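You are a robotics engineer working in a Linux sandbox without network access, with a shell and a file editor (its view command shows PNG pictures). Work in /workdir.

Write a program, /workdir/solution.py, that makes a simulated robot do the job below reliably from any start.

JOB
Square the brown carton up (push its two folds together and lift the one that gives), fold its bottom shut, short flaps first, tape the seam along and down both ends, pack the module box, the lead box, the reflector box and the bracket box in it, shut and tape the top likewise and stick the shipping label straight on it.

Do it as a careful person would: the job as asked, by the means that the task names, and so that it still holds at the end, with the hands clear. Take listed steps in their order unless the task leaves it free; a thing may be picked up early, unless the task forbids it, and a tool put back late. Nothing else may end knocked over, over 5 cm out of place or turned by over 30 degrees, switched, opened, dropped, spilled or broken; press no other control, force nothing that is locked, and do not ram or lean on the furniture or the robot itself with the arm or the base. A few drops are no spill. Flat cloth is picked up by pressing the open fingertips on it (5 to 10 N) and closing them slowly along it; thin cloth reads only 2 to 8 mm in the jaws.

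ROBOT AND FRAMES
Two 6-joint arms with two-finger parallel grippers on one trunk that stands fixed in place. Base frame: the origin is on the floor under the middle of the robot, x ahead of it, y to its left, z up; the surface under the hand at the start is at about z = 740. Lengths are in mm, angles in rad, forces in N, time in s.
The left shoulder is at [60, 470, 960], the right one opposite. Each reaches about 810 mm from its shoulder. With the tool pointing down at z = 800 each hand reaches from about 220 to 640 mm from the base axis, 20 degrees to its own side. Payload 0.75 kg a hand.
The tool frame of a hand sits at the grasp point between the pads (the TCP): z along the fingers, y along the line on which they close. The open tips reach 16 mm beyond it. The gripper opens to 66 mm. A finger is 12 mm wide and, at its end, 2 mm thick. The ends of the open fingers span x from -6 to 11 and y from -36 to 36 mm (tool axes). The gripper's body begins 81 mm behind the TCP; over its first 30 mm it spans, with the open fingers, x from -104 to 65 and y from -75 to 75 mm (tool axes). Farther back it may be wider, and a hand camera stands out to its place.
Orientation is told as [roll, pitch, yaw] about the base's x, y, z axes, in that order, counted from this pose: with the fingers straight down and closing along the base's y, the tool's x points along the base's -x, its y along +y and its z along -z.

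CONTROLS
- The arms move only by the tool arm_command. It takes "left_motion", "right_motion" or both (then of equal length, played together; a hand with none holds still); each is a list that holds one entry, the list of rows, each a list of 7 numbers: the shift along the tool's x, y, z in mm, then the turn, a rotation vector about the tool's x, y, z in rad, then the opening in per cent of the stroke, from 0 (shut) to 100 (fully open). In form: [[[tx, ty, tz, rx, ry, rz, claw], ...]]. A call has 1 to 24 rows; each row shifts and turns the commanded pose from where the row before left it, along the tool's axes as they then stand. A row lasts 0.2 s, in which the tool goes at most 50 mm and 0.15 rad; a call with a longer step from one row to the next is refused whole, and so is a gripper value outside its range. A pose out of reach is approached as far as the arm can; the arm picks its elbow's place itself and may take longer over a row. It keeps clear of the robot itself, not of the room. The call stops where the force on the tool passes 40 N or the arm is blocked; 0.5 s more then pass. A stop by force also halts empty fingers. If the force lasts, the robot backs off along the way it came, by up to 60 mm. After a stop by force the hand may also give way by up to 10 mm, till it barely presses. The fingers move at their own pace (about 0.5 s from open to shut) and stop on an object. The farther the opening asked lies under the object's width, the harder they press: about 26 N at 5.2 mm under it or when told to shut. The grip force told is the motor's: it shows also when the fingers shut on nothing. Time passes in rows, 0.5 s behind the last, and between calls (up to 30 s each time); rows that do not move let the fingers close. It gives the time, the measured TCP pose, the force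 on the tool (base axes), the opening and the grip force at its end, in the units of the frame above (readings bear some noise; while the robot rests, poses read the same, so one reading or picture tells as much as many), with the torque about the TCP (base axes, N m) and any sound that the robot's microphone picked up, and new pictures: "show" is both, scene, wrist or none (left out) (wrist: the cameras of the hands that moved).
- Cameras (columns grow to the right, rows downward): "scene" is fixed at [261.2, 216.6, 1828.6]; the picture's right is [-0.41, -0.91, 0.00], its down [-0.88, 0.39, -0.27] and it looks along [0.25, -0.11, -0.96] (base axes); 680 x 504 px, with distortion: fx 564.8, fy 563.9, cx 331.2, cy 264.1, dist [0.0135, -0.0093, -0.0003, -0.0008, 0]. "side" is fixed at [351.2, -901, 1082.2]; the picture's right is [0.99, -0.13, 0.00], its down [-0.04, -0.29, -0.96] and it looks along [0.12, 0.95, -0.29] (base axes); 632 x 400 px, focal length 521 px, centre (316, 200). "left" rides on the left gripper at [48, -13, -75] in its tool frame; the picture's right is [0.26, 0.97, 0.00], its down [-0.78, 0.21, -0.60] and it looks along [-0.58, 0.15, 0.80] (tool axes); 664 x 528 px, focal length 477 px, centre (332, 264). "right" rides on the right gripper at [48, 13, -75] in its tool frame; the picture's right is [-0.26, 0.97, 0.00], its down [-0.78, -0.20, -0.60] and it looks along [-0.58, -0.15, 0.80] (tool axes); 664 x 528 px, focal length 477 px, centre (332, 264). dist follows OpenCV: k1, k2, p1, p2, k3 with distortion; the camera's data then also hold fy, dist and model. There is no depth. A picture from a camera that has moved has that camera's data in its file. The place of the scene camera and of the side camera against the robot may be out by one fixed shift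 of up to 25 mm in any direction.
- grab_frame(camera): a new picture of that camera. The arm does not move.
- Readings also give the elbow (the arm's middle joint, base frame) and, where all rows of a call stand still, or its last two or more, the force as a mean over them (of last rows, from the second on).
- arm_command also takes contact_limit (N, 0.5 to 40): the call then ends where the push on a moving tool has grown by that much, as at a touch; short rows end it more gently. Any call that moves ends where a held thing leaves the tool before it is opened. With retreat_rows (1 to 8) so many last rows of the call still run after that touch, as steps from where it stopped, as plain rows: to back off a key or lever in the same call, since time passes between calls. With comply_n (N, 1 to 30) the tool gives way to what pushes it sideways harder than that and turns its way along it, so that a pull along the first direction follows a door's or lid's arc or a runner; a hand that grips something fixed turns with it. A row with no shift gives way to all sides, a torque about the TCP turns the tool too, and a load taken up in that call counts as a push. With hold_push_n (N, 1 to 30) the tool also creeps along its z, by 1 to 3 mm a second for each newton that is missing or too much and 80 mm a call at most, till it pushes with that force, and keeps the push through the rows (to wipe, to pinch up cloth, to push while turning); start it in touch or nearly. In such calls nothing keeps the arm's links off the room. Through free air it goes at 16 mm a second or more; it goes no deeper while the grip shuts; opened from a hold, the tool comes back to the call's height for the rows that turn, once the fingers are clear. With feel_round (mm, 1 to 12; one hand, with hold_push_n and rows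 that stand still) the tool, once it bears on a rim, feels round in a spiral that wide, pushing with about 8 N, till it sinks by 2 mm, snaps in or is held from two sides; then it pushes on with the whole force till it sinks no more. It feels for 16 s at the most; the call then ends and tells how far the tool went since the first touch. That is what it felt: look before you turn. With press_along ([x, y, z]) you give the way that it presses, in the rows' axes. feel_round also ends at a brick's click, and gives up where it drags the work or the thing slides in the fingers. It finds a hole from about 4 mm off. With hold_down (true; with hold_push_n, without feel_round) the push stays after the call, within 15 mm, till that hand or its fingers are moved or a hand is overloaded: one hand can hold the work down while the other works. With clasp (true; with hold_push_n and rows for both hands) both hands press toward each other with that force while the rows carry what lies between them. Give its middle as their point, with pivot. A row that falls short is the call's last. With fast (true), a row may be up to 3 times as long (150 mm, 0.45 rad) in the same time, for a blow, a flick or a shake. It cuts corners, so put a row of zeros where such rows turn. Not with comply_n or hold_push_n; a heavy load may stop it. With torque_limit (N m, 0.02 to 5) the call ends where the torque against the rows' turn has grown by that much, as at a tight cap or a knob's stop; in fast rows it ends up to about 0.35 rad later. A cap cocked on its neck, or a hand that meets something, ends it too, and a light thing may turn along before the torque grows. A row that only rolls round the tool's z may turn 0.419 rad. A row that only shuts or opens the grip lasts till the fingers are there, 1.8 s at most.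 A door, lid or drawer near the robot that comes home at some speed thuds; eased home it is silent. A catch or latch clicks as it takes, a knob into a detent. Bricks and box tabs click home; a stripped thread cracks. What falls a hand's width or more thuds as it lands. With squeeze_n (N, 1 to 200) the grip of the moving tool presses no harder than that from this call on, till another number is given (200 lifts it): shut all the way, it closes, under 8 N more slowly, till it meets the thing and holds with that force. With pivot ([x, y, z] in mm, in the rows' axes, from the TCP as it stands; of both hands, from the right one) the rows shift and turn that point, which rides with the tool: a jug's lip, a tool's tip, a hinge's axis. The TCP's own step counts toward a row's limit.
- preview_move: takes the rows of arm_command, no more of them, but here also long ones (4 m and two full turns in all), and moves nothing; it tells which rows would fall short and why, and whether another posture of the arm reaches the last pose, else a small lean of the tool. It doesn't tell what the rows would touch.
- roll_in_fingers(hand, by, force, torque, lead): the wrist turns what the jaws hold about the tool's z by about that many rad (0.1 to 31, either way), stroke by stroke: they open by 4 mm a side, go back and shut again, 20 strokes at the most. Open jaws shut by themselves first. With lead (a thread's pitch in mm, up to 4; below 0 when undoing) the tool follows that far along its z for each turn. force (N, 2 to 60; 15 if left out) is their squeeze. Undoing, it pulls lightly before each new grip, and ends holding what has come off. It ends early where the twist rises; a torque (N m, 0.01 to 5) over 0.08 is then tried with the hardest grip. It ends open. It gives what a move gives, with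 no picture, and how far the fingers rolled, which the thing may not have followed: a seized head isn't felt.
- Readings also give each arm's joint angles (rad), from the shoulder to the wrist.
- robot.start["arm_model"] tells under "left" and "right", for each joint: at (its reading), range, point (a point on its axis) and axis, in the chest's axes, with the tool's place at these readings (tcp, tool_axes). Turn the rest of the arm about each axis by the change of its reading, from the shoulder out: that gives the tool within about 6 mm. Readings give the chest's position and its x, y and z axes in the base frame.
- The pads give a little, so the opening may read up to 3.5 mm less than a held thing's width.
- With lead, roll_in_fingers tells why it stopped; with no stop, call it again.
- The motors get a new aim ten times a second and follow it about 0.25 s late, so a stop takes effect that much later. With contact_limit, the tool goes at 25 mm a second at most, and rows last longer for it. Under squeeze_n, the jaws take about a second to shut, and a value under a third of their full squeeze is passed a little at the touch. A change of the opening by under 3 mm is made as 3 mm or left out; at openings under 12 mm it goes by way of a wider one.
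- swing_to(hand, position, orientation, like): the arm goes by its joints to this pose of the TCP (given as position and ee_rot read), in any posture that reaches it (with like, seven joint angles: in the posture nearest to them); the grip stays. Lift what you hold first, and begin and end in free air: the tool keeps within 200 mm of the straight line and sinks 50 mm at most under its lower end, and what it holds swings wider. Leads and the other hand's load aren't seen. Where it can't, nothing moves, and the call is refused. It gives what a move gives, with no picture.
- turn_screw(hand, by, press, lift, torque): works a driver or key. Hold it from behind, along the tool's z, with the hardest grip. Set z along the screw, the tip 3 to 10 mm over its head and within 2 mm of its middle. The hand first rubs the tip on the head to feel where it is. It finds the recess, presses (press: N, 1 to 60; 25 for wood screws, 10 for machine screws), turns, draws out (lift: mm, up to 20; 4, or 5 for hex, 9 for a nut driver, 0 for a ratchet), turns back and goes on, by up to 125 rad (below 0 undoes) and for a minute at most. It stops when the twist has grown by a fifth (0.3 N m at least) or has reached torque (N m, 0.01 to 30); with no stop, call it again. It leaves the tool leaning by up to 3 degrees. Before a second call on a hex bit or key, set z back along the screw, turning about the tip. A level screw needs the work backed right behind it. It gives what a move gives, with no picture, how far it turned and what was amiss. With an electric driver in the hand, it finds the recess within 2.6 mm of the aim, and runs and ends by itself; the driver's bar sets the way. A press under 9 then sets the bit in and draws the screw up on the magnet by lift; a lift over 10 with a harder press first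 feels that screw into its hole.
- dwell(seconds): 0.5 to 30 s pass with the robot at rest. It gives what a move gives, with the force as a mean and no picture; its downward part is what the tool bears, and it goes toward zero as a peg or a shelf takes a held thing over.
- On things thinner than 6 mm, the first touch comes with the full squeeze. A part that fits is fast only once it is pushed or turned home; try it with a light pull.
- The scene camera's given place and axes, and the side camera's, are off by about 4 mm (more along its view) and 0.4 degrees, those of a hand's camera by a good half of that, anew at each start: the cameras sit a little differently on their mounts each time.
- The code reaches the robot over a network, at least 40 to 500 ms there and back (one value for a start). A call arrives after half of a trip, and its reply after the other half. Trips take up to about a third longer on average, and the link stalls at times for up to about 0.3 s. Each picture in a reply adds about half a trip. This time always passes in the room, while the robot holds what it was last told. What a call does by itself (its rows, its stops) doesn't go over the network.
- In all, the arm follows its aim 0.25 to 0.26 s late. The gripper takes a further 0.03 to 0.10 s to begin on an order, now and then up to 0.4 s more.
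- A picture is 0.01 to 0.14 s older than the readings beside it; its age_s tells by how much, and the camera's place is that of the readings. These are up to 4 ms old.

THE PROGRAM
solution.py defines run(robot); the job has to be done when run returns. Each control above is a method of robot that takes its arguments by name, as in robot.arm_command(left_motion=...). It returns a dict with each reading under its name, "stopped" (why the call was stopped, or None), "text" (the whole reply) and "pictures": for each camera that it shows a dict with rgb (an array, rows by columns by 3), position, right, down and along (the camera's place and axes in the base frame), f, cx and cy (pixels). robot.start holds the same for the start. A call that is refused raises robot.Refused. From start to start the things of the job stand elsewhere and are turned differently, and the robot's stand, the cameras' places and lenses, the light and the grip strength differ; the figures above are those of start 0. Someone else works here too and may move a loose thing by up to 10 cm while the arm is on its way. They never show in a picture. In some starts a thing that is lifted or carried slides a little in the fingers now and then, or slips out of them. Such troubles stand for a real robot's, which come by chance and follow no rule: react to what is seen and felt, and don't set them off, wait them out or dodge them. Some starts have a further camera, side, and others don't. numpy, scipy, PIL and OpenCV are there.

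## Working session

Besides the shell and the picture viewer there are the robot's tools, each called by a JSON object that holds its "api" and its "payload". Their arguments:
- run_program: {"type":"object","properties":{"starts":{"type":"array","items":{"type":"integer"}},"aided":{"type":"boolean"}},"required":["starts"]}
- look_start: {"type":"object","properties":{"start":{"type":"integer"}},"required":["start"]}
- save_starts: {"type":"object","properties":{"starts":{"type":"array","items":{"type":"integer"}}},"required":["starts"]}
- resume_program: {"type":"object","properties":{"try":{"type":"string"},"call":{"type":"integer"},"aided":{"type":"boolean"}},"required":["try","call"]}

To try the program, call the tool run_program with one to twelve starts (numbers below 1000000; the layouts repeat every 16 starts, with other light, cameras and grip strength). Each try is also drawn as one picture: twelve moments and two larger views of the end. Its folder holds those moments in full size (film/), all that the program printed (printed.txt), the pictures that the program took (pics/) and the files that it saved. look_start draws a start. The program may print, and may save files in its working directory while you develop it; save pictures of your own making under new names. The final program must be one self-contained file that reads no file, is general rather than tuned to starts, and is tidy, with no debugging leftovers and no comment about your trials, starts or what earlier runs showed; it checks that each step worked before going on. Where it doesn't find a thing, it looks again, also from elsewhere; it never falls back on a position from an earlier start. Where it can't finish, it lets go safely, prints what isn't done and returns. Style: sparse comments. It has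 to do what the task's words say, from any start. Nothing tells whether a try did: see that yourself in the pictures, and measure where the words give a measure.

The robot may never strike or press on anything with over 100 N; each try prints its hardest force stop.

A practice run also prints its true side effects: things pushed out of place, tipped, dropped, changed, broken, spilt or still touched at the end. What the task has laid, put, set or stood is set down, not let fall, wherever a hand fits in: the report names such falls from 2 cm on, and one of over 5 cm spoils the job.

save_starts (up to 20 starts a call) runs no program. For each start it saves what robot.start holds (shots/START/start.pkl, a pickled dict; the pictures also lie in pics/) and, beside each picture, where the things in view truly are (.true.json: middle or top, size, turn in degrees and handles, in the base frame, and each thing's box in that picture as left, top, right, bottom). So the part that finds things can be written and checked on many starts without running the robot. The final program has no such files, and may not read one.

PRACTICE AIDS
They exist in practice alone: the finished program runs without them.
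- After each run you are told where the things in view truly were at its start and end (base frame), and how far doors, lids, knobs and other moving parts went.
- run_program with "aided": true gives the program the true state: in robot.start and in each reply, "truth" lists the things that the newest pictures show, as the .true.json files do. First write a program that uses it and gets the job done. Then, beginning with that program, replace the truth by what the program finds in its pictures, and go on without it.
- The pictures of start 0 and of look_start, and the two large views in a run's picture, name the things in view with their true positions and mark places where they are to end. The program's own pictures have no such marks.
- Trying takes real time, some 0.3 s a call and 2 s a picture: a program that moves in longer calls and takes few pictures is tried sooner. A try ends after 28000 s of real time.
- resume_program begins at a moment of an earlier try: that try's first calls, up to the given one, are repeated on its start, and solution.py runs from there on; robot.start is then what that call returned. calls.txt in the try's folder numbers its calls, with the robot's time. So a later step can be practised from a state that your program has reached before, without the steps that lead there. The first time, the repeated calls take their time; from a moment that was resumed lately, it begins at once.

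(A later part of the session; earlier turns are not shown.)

```bash
cd /workdir && cat src/f_square.py src/k_run.py src/dev.py rs.sh build.sh
```

```text
# ---------------------------------------------------------------- squaring up

PIN_Y = -15.0


def lower_finger(azimuth, tilt, up, opening):
    """Axes and lower fingertip of a leaning hand that has one finger above the other."""
    return tool_axes(lean(azimuth, tilt), up * EZ), vec(3, -up * max(opening / 2 + 1.3, 2.25), 16)


def held_at(frame, point, finger):
    return frame @ tip_at(point, *finger)


def tip_of(arm, frame, finger):
    return apply(inv(frame) @ arm.place(), finger[1])


def feel_table(rig, frame, spots):
    """The heights at which fingertips read when they rest on the table; spots: {arm: (x, y, finger)}."""
    for z, step in ((8, 12), (-3, 3)):
        rig.play({arm: line(arm.goal(), held_at(frame, (x, y, z), finger), step) for arm, (x, y, finger) in spots.items()})
    rig.play({arm: [arm.goal()] * 2 for arm in spots},
             loads={arm: [[(4 * EZ, spot[2][1])]] * 2 for arm, spot in spots.items()})
    heights = [tip_of(arm, frame, spot[2])[2] for arm, spot in spots.items()]
    check(np.abs(heights).max() < 6.5, "a fingertip has not come down on the table")
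    return heights


def right_fold(angle):
    return vec(0, -LENGTH / 2 - WIDTH * np.cos(rad(angle)), WIDTH * np.sin(rad(angle)))


def under_fold(x, angle):
    """Where a fingertip bears on the lower wall, just inside the right fold."""
    slope = rad(max(angle, 42))
    return np.maximum(right_fold(angle) + (x, 13 * np.cos(slope), -13 * np.sin(slope)), (-np.inf, -np.inf, 0))


def plan_fold_grip(job, arm, frames):
    y = LENGTH / 2 if arm.side > 0 else right_fold(job.carton.angle)[1]
    options = []
    for x in (-30, -60, 0, 30, -90):
        for tilt in (14, 5, 24):
            for up in (1, -1):
                finger = lower_finger(-90 * arm.side, tilt, up, 0)
                spots = [(frames[0], 14, 70), (frames[0], 14, 0), (frames[1], 10, 0), (frames[1], 10, 70)]
                poses = [held_at(F, (x, y + arm.side * out, z), finger) for F, out, z in spots]
                options.append((abs(x + 30) / 60 + abs(tilt - 14) / 30, poses[:2] + line(*poses[1:3]) + poses[3:], (x, y, finger)))
    return choose(arm, options, SHUT_HAND, job.solids(), 12)


def plan_pin(job, F):
    options = []
    for azimuth in (0, -10):
        for up in (1, -1):
            steep, flat = (lower_finger(azimuth, tilt, up, 0) for tilt in (30, 47))
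            poses = [held_at(F, (x, PIN_Y, z), finger) for x, z, finger in
                     ((-138, 50, steep), (-138, 0, steep), (-123, 4, flat), (-140, 20, flat))]
            options.append((-azimuth / 10 - up / 4, poses, (steep, flat)))
    return choose(job.rig.left, options, SHUT_HAND, job.solids(), 10)


def plan_lift(job, F):
    options = []
    for x in (-105, -85):
        for azimuth in (90, 75, 60):
            for tilt in (42, 36):
                for up in (1, -1):
                    finger = lower_finger(azimuth, tilt, up, STROKE)
                    spots = [(x, -268, 70), (x, -268, 0)] + [under_fold(x, a) for a in (2, 20, 45, 70, 90, 112)]
                    cost = (x + 105) / 30 + (90 - azimuth) / 40 + (42 - tilt) / 12 - up / 10
                    options.append((cost, [held_at(F, spot, finger) for spot in spots], (x, finger)))
    return choose(job.rig.right, options, OPEN_HAND, job.solids(), 12)


def plan_stand(job, lying):
    """The left hand's way from the pinch on the upper flap till the carton stands on its top flaps."""
    F = lying.place
    standing = lying.but(place=F @ planar(-40, -40, -np.pi / 2, 0), lying=False)
    first, last = (carton.frame() @ pose((0, 0, RIM_X + z)) for carton, z in ((lying, 0), (standing, 2)))
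    way = [shifted(blend(first, last, t), (20 * np.sin(np.pi * t) ** 0.5 + 45 * np.sin(np.pi * t)) * EZ)
           for t in np.linspace(0, 1, 13)[2:-1]] + [last]
    rim = apply(lying.flap(0, 0), (0, 0, FLAP - 20))
    options = []
    for azimuth in (-30, -20, -40, -10):
        for shift in (20, 50, -10):
            for up in (1, -1):
                pinch = pose(rim + shift * F[:3, 1], F[:3, :3] @ tool_axes(lean(azimuth, 90), up * EZ))
                pitched = nudged(pinch, np.r_[0, 0, 0, F[:3, 1] * rad(12)])
                poses = [pitched @ pose((0, 0, -50)), pitched] + [T @ inv(first) @ pinch for T in way]
                poses.append(poses[-1] @ pose((0, 0, -50)))
                options.append((abs(azimuth + 30) / 40 + abs(shift - 20) / 60, poses, poses))
    return standing, *choose(job.rig.left, options, OPEN_HAND, job.solids() + [TOP])


def plan_flat_place(job):
    """Where the flat carton has to lie for both hands to open it and stand it up."""
    here = job.carton.place
    rim = inv(here) @ job.carton.bulk().T
    points = apply(rim, block(*[(-half, half) for half in job.carton.bulk().size / 2], 18))
    least = min(8.0, room([here], points, job.solids()) - 2)
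    options = [(0.0, here)] if 455 < here[0, 3] < 482 and abs(heading(here)) < rad(4) else []
    for x in (468, 456, 478):
        for y in here[1, 3] + np.arange(-90, 91, 15):
            for yaw in (0, 6, -6):
                F = planar(x, y, rad(yaw))
                spare = room([F], points, job.solids())
                if spare > least and room(line(here, F, 15, 0.05), points, job.solids()) > least:
                    cost = abs(x - 468) / 30 + abs(y - 60) / 100 + abs(yaw) / 8 + 2 * max(0, 1 - spare / 35) ** 2
                    options.append((cost + 0.1, F))
    for _, F in sorted(options, key=lambda option: option[0])[:25]:
        try:
            plan_pin(job, F), plan_lift(job, F), plan_stand(job, job.carton.but(place=F, angle=46))
            return F, F is not here and [plan_fold_grip(job, arm, (here, F)) for arm in job.rig.arms]
        except Failed:
            continue
    raise Failed("there is no room to open the carton")


def slide_flat(job):
    """Takes the flat carton between the fingertips by its two folds and slides it to where it is opened."""
    rig = job.rig
    here = job.carton.place
    target, plans = plan_flat_place(job)
    if not plans:
        return
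    grips = {arm: grip for arm, (grip, _) in zip(rig.arms, plans)}
    for arm, (_, posture) in zip(rig.arms, plans):
        job.go(arm, posture, 0)
    job.glance()
    heights = feel_table(rig, here, {arm: (x, y + 14 * arm.side, finger) for arm, (x, y, finger) in grips.items()})

    def both(F, out, up):
        return {arm: held_at(F, (x, y + arm.side * out, z + up), finger)
                for (arm, (x, y, finger)), z in zip(grips.items(), heights)}

    def go(F, out, up, step):
        rig.play({arm: line(arm.goal(), T, step) for arm, T in both(F, out, up).items()})

    go(here, 14, 1, 3)
    go(here, -2, 1, 3)
    job.carton.place = target
    rig.play({arm: [both(F, -2, 1)[arm] for F in line(here, target, 6, 0.025)] for arm in rig.arms})
    go(target, 10, 1, 4)
    go(target, 10, 70, 15)


def pin_flap(rig, F, finger, table):
    """Presses the left fingertips on the strip of the lower flap that stands out under the upper one."""
    arm = rig.left
    for x in (-123.5, -122, -125, -120.5):
        rig.move(arm, held_at(F, (-138, PIN_Y, table + 8), finger), held_at(F, (-135, PIN_Y, table + 6), finger), step=4)
        rig.settle(arm, within=0.8)
        rig.move(arm, held_at(F, (x - 1.5, PIN_Y, table + 5.5), finger), step=2)
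        rig.move(arm, held_at(F, (x, PIN_Y, table + 2), finger), step=1.5)
        arm.load = [(14 * EZ, finger[1])]
        rig.play({arm: [arm.goal()] * 2})
        if 1.3 < tip_of(arm, F, finger)[2] - table < 5.2:
            return x
        arm.load = []
        rig.move(arm, shifted(arm.goal(), 12 * EZ), step=4)
    raise Failed("the fingertips do not get onto the lower flap")


def lift_fold(job):
    """Holds the lower wall down, lifts the right fold and pushes it toward the left one till the creases give."""
    rig = job.rig
    left, right = rig.arms
    seen = job.sight_carton(job.overlook(left, apply(job.carton.place, (-60, -50, 0))), [job.carton])
    check(seen and apart(seen.place, job.carton.place)[0] < 25, "the flat carton is not where it was slid")
    job.carton, F = seen, seen.place
    (steep, flat), pin_posture = plan_pin(job, F)
    (x, finger), lift_posture = plan_lift(job, F)
    job.go(left, pin_posture, 0)
    job.go(right, lift_posture, STROKE)
    job.glance()
    pin_table, table = feel_table(rig, F, {left: (-138, PIN_Y, steep), right: (x, -268, finger)})
    pinned = pin_flap(rig, F, steep, pin_table)

    def lift(*angles):
        rig.play({right: [held_at(F, under_fold(x, a) + table * EZ, finger) for a in angles]})

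    def leave(angles):
        if len(angles):
            lift(*angles)
        rig.move(right, shifted(right.goal(), F[:3, :3] @ (0, -45, 0)), shifted(right.goal(), F[:3, :3] @ (0, -60, 90)), step=15)

    def unpin():
        left.load = []
        rig.move(left, shifted(left.goal(), 8 * EZ), step=4)
        rig.move(left, *(shifted(left.goal(), F[:3, :3] @ d) for d in ((-15, 0, 6), (-28, 0, 30), (-28, 0, 120))), step=12)

    rig.move(right, held_at(F, (x, -266, table + 0.5), finger), held_at(F, under_fold(x, 2) + table * EZ, finger), step=2)
    lift(*range(3, 13))
    left.load = [(11 * EZ, steep[1])]
    rig.move(left, held_at(F, (pinned + 1, PIN_Y, pin_table + 2), flat), step=2, turn=0.03)
    lift(*range(13, 25))
    seen = job.sight_carton(rig.look(right), [job.carton.but(angle=22.0)], ("angle",), wide=False)
    if not (seen and seen.angle > 17 and np.all(np.abs(apply(inv(F), seen.place[:3, 3])) < (14, 8, 1))):
        lift(*range(22, 1, -2))
        rig.move(right, held_at(F, (x, -268, table + 2), finger), held_at(F, (x, -268, 70), finger), step=8)
        unpin()
        raise Failed("the fold has not given")
    job.carton.angle = 46.0
    lift(*range(26, 113, 3), *range(106, 62, -6))
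    unpin()
    leave(range(60, 35, -5))


def open_flat(job):
    job.survey(job.carton, job.carton.but(angle=2.0), job.carton.but(angle=40.0), free=("angle",))
    if job.carton.angle < 35:
        if job.carton.angle < 4:
            job.survey(job.carton.but(angle=2.0))
        slide_flat(job)
        lift_fold(job)
        job.survey(free=("angle",))
        check(job.carton.angle > 35, "the carton has fallen flat again")


def stand_up(job):
    """Pinches the upper flap and stands the carton on its top flaps."""
    rig, arm = job.rig, job.rig.left
    if job.carton.lying:
        standing, poses, posture = plan_stand(job, job.carton)
        expected = [standing.but(angle=57.0), job.carton]
        job.go(arm, posture, STROKE)
        job.glance()
        rig.move(arm, poses[1], step=15)
        try:
            check(rig.grip(arm, 0) < 12, "the fingers have not met the flap")
            rig.move(arm, *poses[2:-1], step=15, turn=0.08)
            job.carton = expected[0]
        finally:
            rig.grip(arm, 50)
            rig.move(arm, arm.goal() @ pose((0, 0, -50)))
            job.survey(*expected, free=("angle",))
    check(not job.carton.lying, "the carton does not stand")


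def diagonal_of(angle):
    """The azimuth of the diagonal through the folds, against the seam."""
    return azimuth_of(Carton(None, angle=angle).corner(0))


def squeeze(job, far):
    """Takes the standing carton's two folds between open fingers and pushes them together to this angle."""
    rig, carton = job.rig, job.carton
    middle, first = carton.place[:2, 3], carton.angle
    diagonal = (np.degrees(heading(carton.place)) + diagonal_of(first)) % 180
    goal = vec(max(400.0, job.edge + 100), middle[1])

    def state(angle, t):
        yaw = diagonal + t * (103 - diagonal) - diagonal_of(angle)
        return carton.but(place=planar(*(middle + t * (goal - middle)), rad(yaw)), angle=angle)

    def hand(arm, angle, t, out, opening, tilt, roll):
        now, half = state(angle, t), rad(angle / 2)
        inward = 180 + angle / 2
        depth = opening / 2 / np.tan(half) - CARD_THICK / np.sin(half) - 2.5 - out
        point = now.corner(0) + depth * lean(inward, 90) + 160 * EZ
        return now.place @ pose(R=rot_z(np.pi * (arm.side < 0))) @ tip_at(point, stance(inward, tilt, roll))

    def snug(angle):
        """Fingers set wide would wedge a sharp fold shut."""
        return np.clip(4 * round(6 * np.tan(rad(angle / 2))), 16, 40)

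    closing = [(first, 0, out, snug(first)) for out in (28, 21, 14, 8, 4, 4, 4, 4, 0)]
    pushing = [(angle, t, 0, snug(angle)) for t, angle in np.linspace((0, first), (1, far), 22)[1:]]
    easing = [(angle, 1, 0, 40) for angle in (far, *np.arange(far, 80, -4))] + [(82, 1, 20, 40), (82, 1, 45, 40)]
    holds = {}
    for arm in rig.arms:
        keys = [(first, 0, 36, snug(first))] + pushing[::4] + easing[-1:]
        options = [(abs(tilt - 65) / 20 + (roll == 0) / 4, [hand(arm, *key, tilt, roll) for key in keys], (tilt, roll))
                   for tilt in (65, 55) for roll in (180, 0)]
        holds[arm], posture = choose(arm, options, OPEN_HAND, job.solids())
        job.go(arm, posture, 44)
    job.glance()
    job.carton = state(90.0, 1)
    steps = closing + pushing + easing
    openings = [44] * 5 + [step[3] for step in steps[5:]]
    rig.play({arm: [hand(arm, *step, *holds[arm]) for step in steps] for arm in rig.arms}, dict.fromkeys(rig.arms, openings))


def make_square(job):
    """Over-bends the creases, further each time, till the carton stays square."""
    far = 125.0
    job.survey(job.carton, job.carton.but(angle=60.0), free=("angle",))
    for _ in range(4):
        if job.carton.angle > 88:
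            break
        squeeze(job, far)
        job.survey(free=("angle",))
        far = min(134.0, far + 90.5 - job.carton.angle)
    check(abs(job.carton.angle - 90) < 6, "the carton does not stay square")


# ---------------------------------------------------------------- the whole job

def back_off(job):
    """Takes each hand away from what it may be touching."""
    rig = job.rig
    for arm in rig.arms:
        arm.load = arm.load[:1] * (arm in job.held)
        here, solids = arm.place(), job.solids() + [job.carton.bulk()] if job.board is not None else []
        if room([here], np.vstack([OPEN_HAND, arm.carried]), solids + [TOP]) < 25:
            for back, up in ((45, 45), (45, 10), (20, 40), (15, 0)):
                try:
                    rig.move(arm, here @ pose((0, 0, -back / 3)), shifted(here @ pose((0, 0, -back)), up * EZ), step=8)
                    break
                except Failed:
                    continue


def attempt(job, step, *arguments, tries=4):
    for left in range(tries, 0, -1):
        try:
            return step(job, *arguments)
        except (Failed, job.rig.robot.Refused) as trouble:
            print(f"{step.__name__.replace('_', ' ')}: {trouble}")
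            back_off(job)
            if left == 1:
                raise


def stand_back(job):
    """Leaves both hands empty and clear."""
    for arm in job.rig.arms:
        try:
            if arm in job.held:
                job.put_back(arm)
            if job.board is not None:
                job.park(arm)
        except (Failed, job.rig.robot.Refused) as trouble:
            print(f"standing back: {trouble}")


STEPS = [("finding the things", [(calibrate,), (take_stock,)]),
         ("squaring the carton", [(open_flat,), (stand_up,), (make_square,)]),
         ("shutting the bottom", [(fold_short_flaps,), (fold_long_flaps,)]),
         ("taping the bottom", [(tape_seam,)]),
         ("packing", [(turn_over,), (spread_flaps,), (pack, "module box"), (shove_module,),
                      (pack, "lead box"), (pack, "reflector box"), (pack, "bracket box")]),
         ("shutting the top", [(fold_short_flaps,), (fold_long_flaps,)]),
         ("taping the top", [(tape_seam,)]),
         ("labelling", [(stick_label,)])]


def run(robot):
    job = Job(Rig(robot))
    for n, (_, steps) in enumerate(STEPS):
        try:
            for step in steps:
                attempt(job, *step)
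        except (Failed, robot.Refused):
            print("Not done:", ", ".join(name for name, _ in STEPS[n:]))
            break
    stand_back(job)


# ---- development harness
import os, pickle, time, json, traceback
np.set_printoptions(precision=1, suppress=True, linewidth=200)
class Counted:
    def __init__(self, robot):
        self._r = robot; self.n = 0; self.start = robot.start; self.Refused = robot.Refused; self.last = robot.start; self.truth = {}
    def __getattr__(self, name):
        f = getattr(self._r, name)
        def g(**k):
            try: r = f(**k)
            except self.Refused as e:
                print(f'   #{self.n} {name} REFUSED', str(e)[:140]); raise
            self.n += 1
            if 'time' in r: self.last = r
            extra = [l for l in r.get('text', '').split('\n') if l and not l.startswith(('time', 'left_', 'right_', 'chest', 'picture')) and 'joints allow' not in l and 'stops so far' not in l]
            if r.get('stopped'): extra.append('STOPPED ' + str(r['stopped']))
            if extra and name != 'grab_frame': print(f'   #{self.n} {name}:', ' | '.join(extra)[:200])
            if r.get('pictures'):
                self.truth = {t['name'].replace('brown carton ', ''): t for t in r.get('truth', [])}
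            return r
        return g
class _P(pickle.Pickler):
    def persistent_id(self, o):
        if isinstance(o, type) and globals().get(o.__name__) is o and o.__module__ == Counted.__module__: return 'cls:' + o.__name__
        if isinstance(o, Counted): return 'robot'
def checkpoint(job, name):
    robot = job.rig.robot
    _P(open(f'ck_{name}.pkl', 'wb')).dump((robot.n, job))
    print(f'== ck_{name}: call {robot.n} t {robot.last["time"]:.0f} cpu {time.process_time():.0f}')
def restore(robot, path):
    class U(pickle.Unpickler):
        def persistent_load(self, k): return robot if k == 'robot' else globals()[k[4:]]
    n, job = U(open('/workdir/runs/' + path, 'rb')).load()
    if robot is not None: robot.n = n
    return job
def keep(name, obj): _P(open(name + '.pkl', 'wb')).dump((0, obj))
def report(arm, tag=''):
    r = RIG.robot.last; P = arm.place(); G = arm.goal()
    print(f'{tag} [{RIG.robot.n}] {arm.name} at', P[:3, 3], 'err', P[:3, 3] - G[:3, 3], 'F', r[arm.name + '_contact_force'], 'w', arm.width)
def snap(*cams):
    tr = {}
    for c in cams or ('scene', 'side'):
        try: RIG.call('grab_frame', camera=c); tr.update(RIG.robot.truth)
        except RIG.robot.Refused: pass
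    RIG.robot.truth = tr
def true_carton(T=None):
    T = T or RIG.robot.truth
    th = [t['now'] if 'back' not in k else 180 - t['now'] for k, t in T.items() if k.endswith('wall')]
    a = rad(th[0]) if th else np.pi / 2
    c, s = np.cos(a), np.sin(a)
    walls = dict(front=vec(0, 75 * c, -75 * s - 1.7), back=vec(0, -75 * c, 75 * s + 1.7), left=vec(0, 110 + 1.7 * s, 1.7 * c), right=vec(0, -110 - 1.7 * s, -1.7 * c))
    P, Q = [], []
    for k, t in T.items():
        w = k.split()
        if k == 'brown carton': P.append(walls['front']); Q.append(t['centre'])
        elif w[-1] == 'wall': P.append(walls[w[0]]); Q.append(t['centre'])
        elif w[-1] == 'flap': P.append(walls[w[0]] + EX * (50.5 if w[0] in ('front', 'back') else 46.5) * (1 if w[1] == 'top' else -1)); Q.append(t['pivot'])
    if len(P) < 3: return None, None
    P, Q = np.array(P), np.array(Q)
    R = Rotation.align_vectors(Q - Q.mean(0), P - P.mean(0))[0].as_matrix()
    return pose(Q.mean(0) - R @ P.mean(0), R), np.degrees(a)
def truth_line():
    T = RIG.robot.truth
    if not T: return ''
    C, th = true_carton()
    fl = ' '.join(f"{''.join(w[0] for w in k.split()[:2])}={t['now']:.0f}" for k, t in sorted(T.items()) if k.endswith('flap') and abs(t['now']) > 2)
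    if C is None: return ' | true ' + fl + str([(t['centre'], t['yaw'], t['tilt']) for k, t in T.items() if k == 'brown carton'])
    return f" | true {C[:3, 3].round()} az {wrap(azimuth_of(C[:3, 1]), 180):.0f} axis {(100 * C[:3, 0]).round().astype(int)} th {th:.0f} " + fl
def state(tag='', cams=('scene', 'side')):
    if cams: snap(*cams)
    print(f'{tag} [{RIG.robot.n}]' + truth_line())
def _told(c):
    return f"{c.place[:2, 3].round()} az {np.degrees(heading(c.place)):.0f} {'lying' if c.lying else round(c.level)} th {c.angle:.0f} short {c.short:.0f} long {c.long:.0f}"
_survey, _glance = Job.survey, Job.glance
def survey(job, *a, **k):
    before = dict(job.places)
    _survey(job, *a, **k)
    moved = [f'{n} {flat_values(T) * (1, 1, 57.3)}' for n, T in job.places.items() if n not in before or apart(before[n], T)[0] > 8]
    print(f'  survey [{job.rig.robot.n}]', _told(job.carton) + truth_line(), *moved)
def glance(job):
    _glance(job); print(f'  glance [{job.rig.robot.n}]' + truth_line())
Job.survey, Job.glance = survey, glance
FLAT_STEPS = [step for _, steps in STEPS for step in steps]
def dev_run(robot, resume=None, until=99, tries=2, then=None):
    global RIG
    robot = Counted(robot)
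    job = restore(robot, resume) if resume else Job(Rig(robot))
    RIG = job.rig
    first = int(resume.split('ck_')[1][:2]) + 1 if resume else 0
    try:
        for k, step in list(enumerate(FLAT_STEPS))[first:until + 1]:
            attempt(job, *step, tries=tries)
            checkpoint(job, f'{k:02d}_{step[0].__name__}')
        if then: then(job)
        if until >= len(FLAT_STEPS): stand_back(job)
    except (Failed, robot.Refused) as e:
        print('GAVE UP', e, [f'{f.name}:{f.lineno}' for f in traceback.extract_tb(e.__traceback__)][2:])
        checkpoint(job, 'failed'); state('end')
    return job
#!/bin/bash
# rs.sh RUN STEP UNTIL : build a dev program that resumes after checkpoint STEP of run RUN
cd /workdir; d=$(ls -d runs/$1_start* | head -1); f=$(ls $d/ck_$2_*.pkl | head -1)
echo "def run(robot): dev_run(robot, '${f#runs/}', until=$3${4:+, $4})" > tmp/r.py
./build.sh $5 tmp/r.py; echo ${d#runs/} $(grep "== ck_$2_" $d/printed.txt)
#!/bin/bash
# usage: build.sh [extra dev file]
cd /workdir; cat src/[a-z]_*.py > solution.py
if [ -n "$1" ]; then cat src/dev.py "$@" >> solution.py; fi
python3 -m py_compile solution.py
```

```bash
cd /workdir && cat src/g_flaps.py src/h_tape.py
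```

```text
# ---------------------------------------------------------------- flaps, and turning the carton

SHORT, LONG = (1, 3), (0, 2)
HAND_BUT_TIPS = np.vstack([BODY, finger_points(0, 25)])


def sides_for(rig, carton, pair):
    """Gives each arm the one of two opposite sides that lies toward it."""
    return dict(zip(rig.arms, sorted(pair, key=lambda k: -carton.wall(k)[1, 3])))


def choose_pair(job, options, points, solids, enough=20.0):
    """Chooses for both arms from options(arm), so that the hands also keep clear of each other."""
    for first in (job.rig.right, job.rig.left):
        second = job.rig.other(first)
        try:
            (poses, tag), posture = choose(first, [(c, P, (P, tag)) for c, P, tag in options(first)], points, solids, enough)
            moving = [hand_solids(T, 0) for T in poses]
            return {first: (tag, posture), second: choose(second, options(second), points, solids, enough, moving)}
        except Failed:
            continue
    raise Failed("the two hands find no way to get there together")


def on_flap(carton, k, fold, grasp, out=0.0):
    """Shut fingertips on the outer face of a flap. grasp: the hand's turn from square on, its tilt, its closing line."""
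    turn, tilt, across = grasp
    wall, flap = carton.wall(k), carton.flap(k, fold)
    tilt = np.interp(fold, [-60, -10, 90, 140], [84, tilt, tilt, 12 + abs(turn) / 5])
    R = wall[:3, :3] @ tool_axes(lean(turn, tilt), across)
    return touch(apply(flap, (-CARD_THICK / 2, 0, np.interp(fold, [90, 140], [56, 51]))), -flap[:3, 0], R, out)


def fold_reached(carton, k, arm):
    x, _, z = apply(inv(carton.flap(k, 0)) @ arm.place(), TIP)
    return np.degrees(np.arctan2(x, z)) + 4


def plan_flaps(job, carton, pair, far):
    sides = sides_for(job.rig, carton, pair)
    first = min(carton.long if pair == LONG else carton.short, 0.0) - 4
    beside = carton.but(level=carton.level - 10).panels(20, LONG) * (pair == SHORT)

    def options(arm):
        found = []
        for turn in (0, 25, -25, 50, -50):
            for tilt in (32, 45):
                for across in (EX, -EX, EY, -EY):
                    grasp = (turn, tilt, across)
                    poses = [on_flap(carton, sides[arm], first, grasp, 25)]
                    poses += [on_flap(carton, sides[arm], fold, grasp) for fold in np.linspace(first, far, 7)]
                    found.append((abs(turn) / 50 + (pair == LONG) * (abs(across[0]) + (45 - tilt) / 40), poses, grasp))
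        return found

    return sides, first, choose_pair(job, options, HAND_BUT_TIPS, job.solids() + beside + carton.panels()[::2], 14)


def fold_flaps(job, pair, far, seconds):
    """Pushes two opposite flaps in to `far` degrees at once and holds them there, so that the creases set."""
    rig, carton = job.rig, job.carton
    sides, first, plans = plan_flaps(job, carton, pair, far)
    for arm, (_, posture) in plans.items():
        job.go(arm, posture, 0)
    job.glance()

    def push(steps, forces):
        rig.play({arm: [on_flap(carton, k, fold, plans[arm][0], out) for fold, out, _ in steps] for arm, k in sides.items()},
                 loads={arm: [[(-carton.flap(k, fold)[:3, 0] * forces[arm] * share, TIP)] for fold, _, share in steps]
                        for arm, k in sides.items()})

    forces = dict.fromkeys(rig.arms, 6.0 if pair == LONG else 4.0)
    push([(first, out, 0) for out in (18, 12, 6, 2)], forces)
    for begin, end in zip((first, 36, 70), (36, 70, far)):
        push([(fold, 0, np.interp(fold, [first + 4, first + 30], [0, 1])) for fold in np.linspace(begin, end, 3 + int((end - begin) / 5))], forces)
        more = dict(forces)
        for _ in range(5):
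            behind = [arm for arm, k in sides.items() if fold_reached(carton, k, arm) < end - (4 if end == far else 12)]
            if not behind:
                break
            more.update({arm: more[arm] + 3 for arm in behind})
            push([(end, 0, 1)] * 2, more)
    reached = min(fold_reached(carton, k, arm) for arm, k in sides.items())
    rig.wait(seconds)
    rest = 88.0 if pair == SHORT else 52.0
    push([(fold, 0, 0) for fold in np.arange(far - 3, rest - 30, -6)] + [(rest - 30, 15, 0), (rest - 30, 35, 0)], forces)
    check(reached > far - 14, "the flaps do not go down")
    job.carton = carton.but(angle=90.0, **{"short" if pair == SHORT else "long": rest})


def fold_short_flaps(job):
    job.survey()
    arrange(job, lambda carton: plan_flaps(job, carton, SHORT, 138.0) and 0, (-55, -70, -42, 70, -90))
    fold_flaps(job, SHORT, 138.0, 180)


def fold_long_flaps(job):
    job.survey(wanted=["tape gun"])
    arrange(job, lambda carton: taping_cost(job, carton), (-28, -36, -20, -44))
    fold_flaps(job, LONG, 91.0, 120)


def spread_flaps(job):
    """Bends the long top flaps outward, to let a hand in."""
    rig = job.rig
    job.survey(free=("long",))
    carton = job.carton
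    sides = sides_for(rig, carton, LONG)

    def hand(arm, fold, out, up, grasp):
        flap = carton.flap(sides[arm], fold)
        R = carton.wall(sides[arm])[:3, :3] @ tool_axes(lean(*grasp), -EY)
        return shifted(touch(apply(flap, (CARD_THICK / 2, 0, 60)), flap[:3, 0], R, out), up * EZ)

    first = min(carton.long, 0.0)
    steps = [(first, 17, up) for up in (50, 36, 24, 12, 0)] + [(first, out, 0) for out in (13, 9)]
    steps += [(fold, np.interp(fold, [-30, 0], [0, 7]), 0) for fold in np.linspace(first - 4, -96, 22)]
    steps += [(-96, 0, 0)] * 40 + [(fold, 3, 0) for fold in range(-90, -41, 8)] + [(-40, 8, up) for up in (10, 30, 50)]
    plans = choose_pair(job, lambda arm: [(abs(turn) / 60 + tilt / 30, [hand(arm, *step, (turn, tilt)) for step in steps[:30:4]], (turn, tilt))
                                          for turn in (0, 50, -50) for tilt in (10, 16, 22)], SHUT_HAND, job.solids(), 12)
    for arm, (_, posture) in plans.items():
        job.go(arm, posture, 0)
    job.glance()
    job.carton = carton.but(long=-50.0)
    rig.play({arm: [hand(arm, *step, plans[arm][0]) for step in steps] for arm in rig.arms},
             loads={arm: [[(carton.flap(k, fold)[:3, 0] * np.interp(n, [7, 11, 68, 69], [0, 5, 5, 0]), TIP)]
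                          for n, (fold, _, _) in enumerate(steps)] for arm, k in sides.items()})
    job.survey(free=("long",))
    check(job.carton.long < -38, "the top flaps do not stay spread")


def sweep_room(job, places):
    """The least room that the carton's walls have at these places."""
    corners = [job.carton.corner(k) for k in range(5)]
    rim = np.vstack([np.linspace(a, b, 12) for a, b in zip(corners, corners[1:])])
    return room(places, np.vstack([rim + z * EZ for z in (10, 70)]), job.solids()) - CARD_THICK


def plan_swivel(job, target):
    """Both hands' postures and ways to take the carton between the fingertips and turn and shift it.
    Spread flaps are pinched instead of the walls beneath them."""
    carton, here = job.carton, job.carton.place
    turn = wrap(heading(target) - heading(here), np.pi)
    turn += np.pi * (turn < -rad(75))
    steps = [(0, out) for out in (35, 27, 19, 12, 7, 3, 0, -2, -4, -5, -5, -5)]
    steps += [(t, -5) for t in np.linspace(0, 1, 6 + int(abs(turn) * 9 + apart(here, target)[0] / 12))]
    steps += [(1, out) for out in (-5, -5, -5, 0, 5, 15, 25, 35)]
    keys = steps[:1] + [(t, 0) for t in np.linspace(0, 1, 5)] + steps[-1:]
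    placed = {t: carton.but(place=planar(*blend(here, target, t)[:2, 3], heading(here) + t * turn)) for t, _ in keys + steps}
    check(sweep_room(job, [placed[t].place for t, _ in steps[11:-7]]) > 0, "there is no room to turn the carton")

    def plan(pair):
        pinched = pair == LONG and carton.long < -20
        frames = {arm: {t: placed[t].flap(k, carton.long) if pinched else placed[t].wall(k) for t in placed}
                  for arm, k in sides_for(job.rig, placed[0.5], pair).items()}

        def hand(arm, t, out, first, last, tilt, roll):
            F, swerve = frames[arm][t], first + t * (last - first)
            if pinched:
                return F @ tip_at((0, 0, FLAP - 17 + out), rot_x(rad(swerve)) @ stance(90, 0, roll))
            return touch(apply(F, (-CARD_THICK / 2, 0, carton.level - 30)), -F[:3, 0], F[:3, :3] @ stance(swerve, tilt, roll), out)

        grasps = [(a, b, tilt, roll) for a in (-40, -20, 0, 20, 40) for b in (-40, -20, 0, 20, 40)
                  for tilt in (58, 42)[:2 - pinched] for roll in (0, 180)]
        plans = choose_pair(job, lambda arm: [((abs(g[0]) + abs(g[1]) + abs(58 - g[2])) / 90, [hand(arm, *key, *g) for key in keys], g)
                                              for g in grasps], OPEN_HAND if pinched else SHUT_HAND, job.solids() + [TOP])
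        openings = [34 * pinched * (not 8 <= k < len(steps) - 8) for k in range(1, len(steps))]
        return 0, (openings, {arm: (posture, [hand(arm, *step, *grasp) for step in steps[1:]])
                              for arm, (grasp, posture) in plans.items()})

    return cheapest(plan, [(abs(placed[0.5].wall(pair[0])[0, 0]), pair) for pair in (LONG, SHORT)])


def swivel(job, target):
    openings, plans = plan_swivel(job, target)
    for arm, (posture, _) in plans.items():
        job.go(arm, posture, openings[0])
    job.glance()
    job.carton = job.carton.but(place=target)
    job.rig.play({arm: way for arm, (_, way) in plans.items()}, dict.fromkeys(plans, openings))


def arrange(job, cost_of, azimuths, best_y=-10):
    """Turns and shifts the carton till cost_of finds the next step easy enough. The best azimuth comes first."""
    def plan(place):
        cost = cost_of(job.carton.but(place=place))
        plan_swivel(job, place)
        return cost, place

    for limit in (1.5, 2.5, 4):
        try:
            if job.carton.place[0, 3] > job.edge + 62 and cost_of(job.carton) < limit:
                return
        except Failed:
            pass
        candidates = []
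        for k, azimuth in enumerate(azimuths):
            for x in np.arange(max(345, job.edge + 85), 441, 18):
                for y in range(-130, 111, 24):
                    place = planar(x, y, rad(azimuth))
                    spare = sweep_room(job, [place])
                    if spare > 8:
                        candidates.append((0.35 * k + abs(x - 395) / 50 + abs(y - best_y) / 90 + max(0.0, 1 - spare / 50) ** 2, place))
        swivel(job, cheapest(plan, candidates, 120))
        job.survey()
    cost_of(job.carton)


def plan_flip(job, carton):
    """Both hands' ways to clasp the carton by its long walls, lift it, turn it end over end and set it down."""
    place = carton.facing_away().place
    rising = [(z, 0, np.interp(z, [RIM_X, 215], [20, 0])) for z in np.linspace(RIM_X, 215, 12)]
    heights = [*np.linspace(215, 70, 16), *np.arange(66, UPRIGHT - HEIGHT / 2 - 2, -4)]
    sinking = [(z, np.pi, np.interp(z, [100, 200], [-36, 0])) for z in heights]
    steps = ([(*rising[0], out) for out in (30, 22, 14, 8, 3, 0, -2, -4)]
             + [(*step, -4) for step in rising + [(215, a, 0) for a in np.linspace(0, np.pi, 32)] + sinking]
             + [(*sinking[-1], out) for out in (-4, 0, 6, 16, 30)])
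    check(place[0, 3] < job.board[0, 3] - 140, "the carton stands too near the board")

    def hand(arm, sense, roll, z, turn, tilt, out):
        R = stance(-90 * arm.side, 90 - tilt, roll)
        return place @ pose(z * EZ, rot_y(sense * turn)) @ touch(arm.side * (WIDTH / 2 + CARD_THICK) * EY, arm.side * EY, R, out)

    def plan(sense):
        rated = {arm: rate(arm, [(0, [hand(arm, sense, roll, *step) for step in steps[::5] + steps[-1:]], roll) for roll in (0, 180)],
                           OPEN_HAND, job.solids() + [TOP]) for arm in job.rig.arms}
        cost = sum(cost for cost, _, _ in rated.values()) / 3
        return cost, (cost, {arm: (posture, [hand(arm, sense, roll, *step) for step in steps],
                                   [[(place[:3, 1] * arm.side * 6 * (out < -3), TIP)] for *_, out in steps])
                             for arm, (_, roll, posture) in rated.items()})

    return cheapest(plan, [(0, 1), (0, -1)])


def turn_over(job):
    """Either way up the carton has the same outline; the tape tells which side is on top."""
    job.survey()
    if seam_taped(job) > 0.5:
        arrange(job, lambda carton: plan_flip(job, carton)[0], (-10, 5, -22), 35)
        _, plans = plan_flip(job, job.carton)
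        for arm, (posture, _, _) in plans.items():
            job.go(arm, posture, 56)
        job.glance()
        job.rig.play({arm: plan[1] for arm, plan in plans.items()}, loads={arm: plan[2] for arm, plan in plans.items()})
        job.survey()
        check(seam_taped(job) < 0.5, "the carton is not turned over")
    job.carton = Carton(job.carton.place, UPRIGHT)


# ---------------------------------------------------------------- taping

GUN_HOLD = pose((-39, -18, -3), stance(0, 0, 180))
GUN_POINTS = np.vstack([solid.corners() for solid in gun_solids(pose())])
END = LENGTH / 2 + CARD_THICK


def stretch(*keys):
    """Rows from key to key; each key ends with the number of rows that lead to it."""
    return [keys[0][:-1]] + [row for a, b in zip(keys, keys[1:]) for row in np.linspace(a[:-1], b[:-1], b[-1] + 1)[1:]]


# The roller's track: along the seam, over the carton's top, the gun's pitch, and the push along and down.
# The push is eased before each edge, or the roller would jump and tear the tape.
FIRST_HALF = stretch((END + 36, -57, 120, 0, 0, 0), (END + 14, -57, 120, 0, 0, 3), (END + 4, -57, 120, 10, 0, 4),
                     (END + 4, -57, 120, 10, 0, 1), (END + 4, -16, 108, 10, 0, 9), (END + 9, -3, 98, 0, 0, 5),
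                     (END + 9, 14, 92, 0, 0, 4), (END - 4, 16, 88, 0, 0, 3), (END - 6, 10, 85, 0, 6, 3), (0, 10, 85, 0, 6, 18))
SECOND_HALF = stretch((-5, 10, 83, 0, 6, 0), (-END, 10, 36, 0, 6, 20), (-END - 4, 10, 34, 0, 0, 2), (-END - 24, 9, 32, 0, 0, 5),
                      (-END - 22, -10, 32, 0, 0, 4), (-END - 4, -12, 32, -9, 0, 4), (-END - 4, -58, 32, -9, 0, 12))
CUT = stretch((-END - 4, -58, 32, -9, 0, 0), (-END - 6, -66, 52, -4, 0, 8), (-END - 20, -64, 58, 0, 0, 4), (-END - 45, -62, 68, 0, 0, 4))


def gun_axes(azimuth, pitch):
    return rot_z(rad(azimuth)) @ rot_x(np.pi / 2) @ rot_z(-rad(pitch))


def gun_at(carton, s, z, pitch):
    """The gun's pose with its roller at s along the seam and z over the shut flaps."""
    return carton.place @ pose((s, 0, carton.level + CARD_THICK / 2 + z), gun_axes(0, pitch)) @ pose(-ROLLER)


def track_of(carton, hold):
    return [gun_at(carton, *step[:3]) @ hold for step in (FIRST_HALF + SECOND_HALF + CUT)[::6] + CUT[-1:]]


def plan_track(job, carton, hold):
    arm, poses = job.rig.right, track_of(carton, hold)
    points = np.vstack([BODY, apply(inv(hold), GUN_POINTS)])
    cost, _, posture = rate(arm, [(0, poses, None)], points, job.solids("tape gun") + [PLATE], 25)
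    reach = max(np.linalg.norm((apply(T, (0, 0, -HAND)) - arm.shoulder)[:2]) for T in poses)
    check(reach < 530, "the seam is too far for the tape gun")
    return cost + max(0.0, reach - 490) / 20, posture


def raising(lying, azimuth):
    """The gun's way from lying to hanging nose down. While it is flat, the table bears its nose."""
    nose = ROLLER - GUN_LEVEL * EZ
    first = lying @ pose(nose)
    last, way = pose(first[:3, 3], gun_axes(azimuth, 70)), []
    for t in np.linspace(0, 1, 33):
        T = blend(first, last, t) @ pose(-nose)
        lift = TABLE - apply(T, GUN_POINTS)[:, 2].min() - 2 * min(1, 10 * t) + 300 * max(0, t - 0.55)
        way.append(shifted(T, lift * EZ))
    return way


def plan_gun(job, carton):
    lying, options = job.places["tape gun"], []
    for turn in (-20, 0, -40, 20):
        way = [T @ GUN_HOLD for T in raising(lying, np.degrees(heading(lying)) + turn)]
        options.append((abs(turn + 20) / 60, [shifted(way[0], 80 * EZ)] + way[::4], way))
    points = np.vstack([BODY, finger_points(50), apply(inv(GUN_HOLD), GUN_POINTS)])
    return rate(job.rig.right, options, points, job.solids("tape gun") + [carton.bulk()], 20)


def straddle(carton, R, fold, out=0.0):
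    """Open fingertips on both long flaps, one on each side of the seam, and their opening."""
    _, y, z = apply(inv(carton.place) @ carton.flap(0, fold), (-CARD_THICK / 2, 0, 56))
    return carton.place @ tip_at((-75, 0, z + out + 6 * abs(R[2, 0])), R), 2 * y


def plan_straddle(job, carton):
    axes = [(abs(tilt - 35) / 20 + roll / 900, stance(0, tilt, roll)) for tilt in (35, 25, 45) for roll in (0, 180)]
    options = [(cost, [straddle(carton, R, *key)[0] for key in ((50, 45), (90, 0))], R) for cost, R in axes]
    return rate(job.rig.left, options, OPEN_HAND, job.solids())


def plan_steady(job, carton):
    """The left fingertips on the flap beside the seam, out of the gun's way."""
    options = []
    for azimuth in (-90, -75, -60):
        for s in (0, -30):
            poses = [carton.place @ touch(vec(s, 58, carton.level + CARD_THICK / 2), EZ, stance(azimuth, 40, 180), out)
                     for out in (50, 0)]
            options.append(((90 + azimuth) / 60 - s / 100, poses, poses[1]))
    return rate(job.rig.left, options, SHUT_HAND, job.solids())


def taping_cost(job, carton):
    """How hard it is to fold the long flaps and tape the carton at this place."""
    carton = carton.facing_away()
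    shut = carton.but(short=90.0, long=50.0)
    check(-50 < azimuth_of(carton.place[:3, 0]) < -14, "the seam lies askew for the tape gun")
    cost = plan_track(job, shut, GUN_HOLD)[0] + plan_straddle(job, shut)[0] + plan_steady(job, shut)[0]
    plan_gun(job, shut)
    plan_flaps(job, carton, LONG, 91.0)
    return cost


def take_gun(job):
    rig, arm = job.rig, job.rig.right
    _, way, posture = plan_gun(job, job.carton)
    job.go(arm, posture, 50)
    job.glance()
    rig.move(arm, way[0], step=12)
    rig.settle(arm)
    if not 17 < rig.grip(arm, 0) < 26:
        rig.grip(arm, 50)
        rig.move(arm, shifted(way[0], 80 * EZ))
        raise Failed("the fingers have not met the gun's handle")
    job.take_up(arm, "tape gun", inv(pose((4.5, -2, 1.5), rot_y(rad(1.5)))) @ GUN_HOLD)
    job.way_back[arm] = way, 50
    rig.play({arm: way})
    job.check_grip(arm)


def roll_along(job, steps):
    arm, carton = job.rig.right, job.carton
    hold = job.held[arm][1]
    job.rig.play({arm: [gun_at(carton, *step[:3]) @ hold for step in steps]},
                 loads={arm: [[(carton.place[:3, :3] @ (inward, 0, down), apply(inv(hold), ROLLER))]
                              for *_, inward, down in steps]})


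def lift_off(rig, arm):
    arm.load = []
    rig.move(arm, arm.goal() @ pose((0, 0, -15)), step=5)
    rig.move(arm, arm.goal() @ pose((0, 0, -40)))


def lay_tape(job):
    """One strip up the far end, along the seam and down the near end, while the left hand holds the flaps."""
    rig, carton = job.rig, job.carton
    left, right = rig.arms
    _, R, posture = plan_straddle(job, carton)
    job.go(left, posture, STROKE)
    job.glance()
    steps = [(50, out) for out in (32, 20, 10, 0)] + [(fold, 0) for fold in (*range(53, 91, 3), 90, 90)]
    poses, openings = zip(*(straddle(carton, R, *step) for step in steps))
    rig.play({left: poses}, {left: openings}, {left: [[(np.interp(fold, [53, 90], [0, 14]) * EZ, TIP)] for fold, _ in steps]})
    left.load = [(14 * EZ, TIP)]
    check(abs(left.miss()[2]) < 7, "the long flaps do not lie down")
    job.carton = carton = carton.but(long=90.0)
    job.go(right, plan_track(job, carton, job.held[right][1])[1])
    job.check_grip(right)
    roll_along(job, FIRST_HALF)
    lift_off(rig, left)
    _, steady, posture = plan_steady(job, carton)
    job.go(left, posture, 0)
    rig.move(left, shifted(steady, 8 * EZ), step=12)
    rig.move(left, steady, step=3)
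    left.load = [(14 * EZ, TIP)]
    rig.play({left: [steady] * 2})
    rig.heard = ""
    roll_along(job, SECOND_HALF + CUT)
    for out, pitch in ((65, 80), (105, 85)):
        if "snap" not in rig.heard:
            rig.move(right, gun_at(carton, -END - out, -70, pitch) @ job.held[right][1], step=8)
    check("snap" in rig.heard, "the tape is not cut")
    rig.move(right, shifted(right.goal(), 95 * EZ), step=15)
    lift_off(rig, left)


def tape_on(view, frame, lengths):
    """For each length along the frame's x, whether tape lies there; the card beside it is less saturated."""
    saturation = view.colours()[1]
    strip, beside = (np.median(view.flatten(frame, lengths, ys, saturation), axis=1)
                     for ys in (np.arange(-9.0, 10, 2), np.r_[-58:-43:2.0, 44:59:2.0]))
    return strip > np.median(beside) + 0.1


def seam_taped(job):
    """The share of the upper seam that has tape on it."""
    return tape_on(job.rig.look(), job.carton.top(), np.arange(-102.0, 103, 3)).mean()


def tape_holds(job):
    """Looks at the seam and at both ends."""
    rig, top = job.rig, job.carton.facing_away().top()
    if seam_taped(job) < 0.9:
        return False
    for arm, end in ((rig.left, top @ pose(R=rot_z(np.pi))), (rig.right, top)):
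        down = end @ pose((END, 0, 0), rot_y(np.pi / 2))
        inward = azimuth_of(-end[:3, 0])
        directions = [(inward - turn, tilt) for turn in (40, 20, 55, 0, -25) for tilt in (55, 42, 68)]
        if tape_on(job.peek(arm, apply(down, (30, 0, 0)), directions, 230), down, np.arange(8.0, 33, 2)).mean() < 0.9:
            return False
    return True


def tape_seam(job):
    rig = job.rig
    job.survey(job.carton, job.carton.but(long=50.0), job.carton.but(long=90.0), free=("long",),
               wanted=["tape gun"] * (rig.right not in job.held))
    if job.carton.long < 41:
        fold_long_flaps(job)
        job.survey(free=("long",))
    job.carton = job.carton.facing_away()
    if rig.right not in job.held:
        take_gun(job)
    lay_tape(job)
    job.put_back(rig.right)
    job.survey(job.carton, job.carton.but(long=50.0), free=("long",))
    check(tape_holds(job), "the tape does not run along the seam and down both ends")
    job.carton.long = 90.0
```

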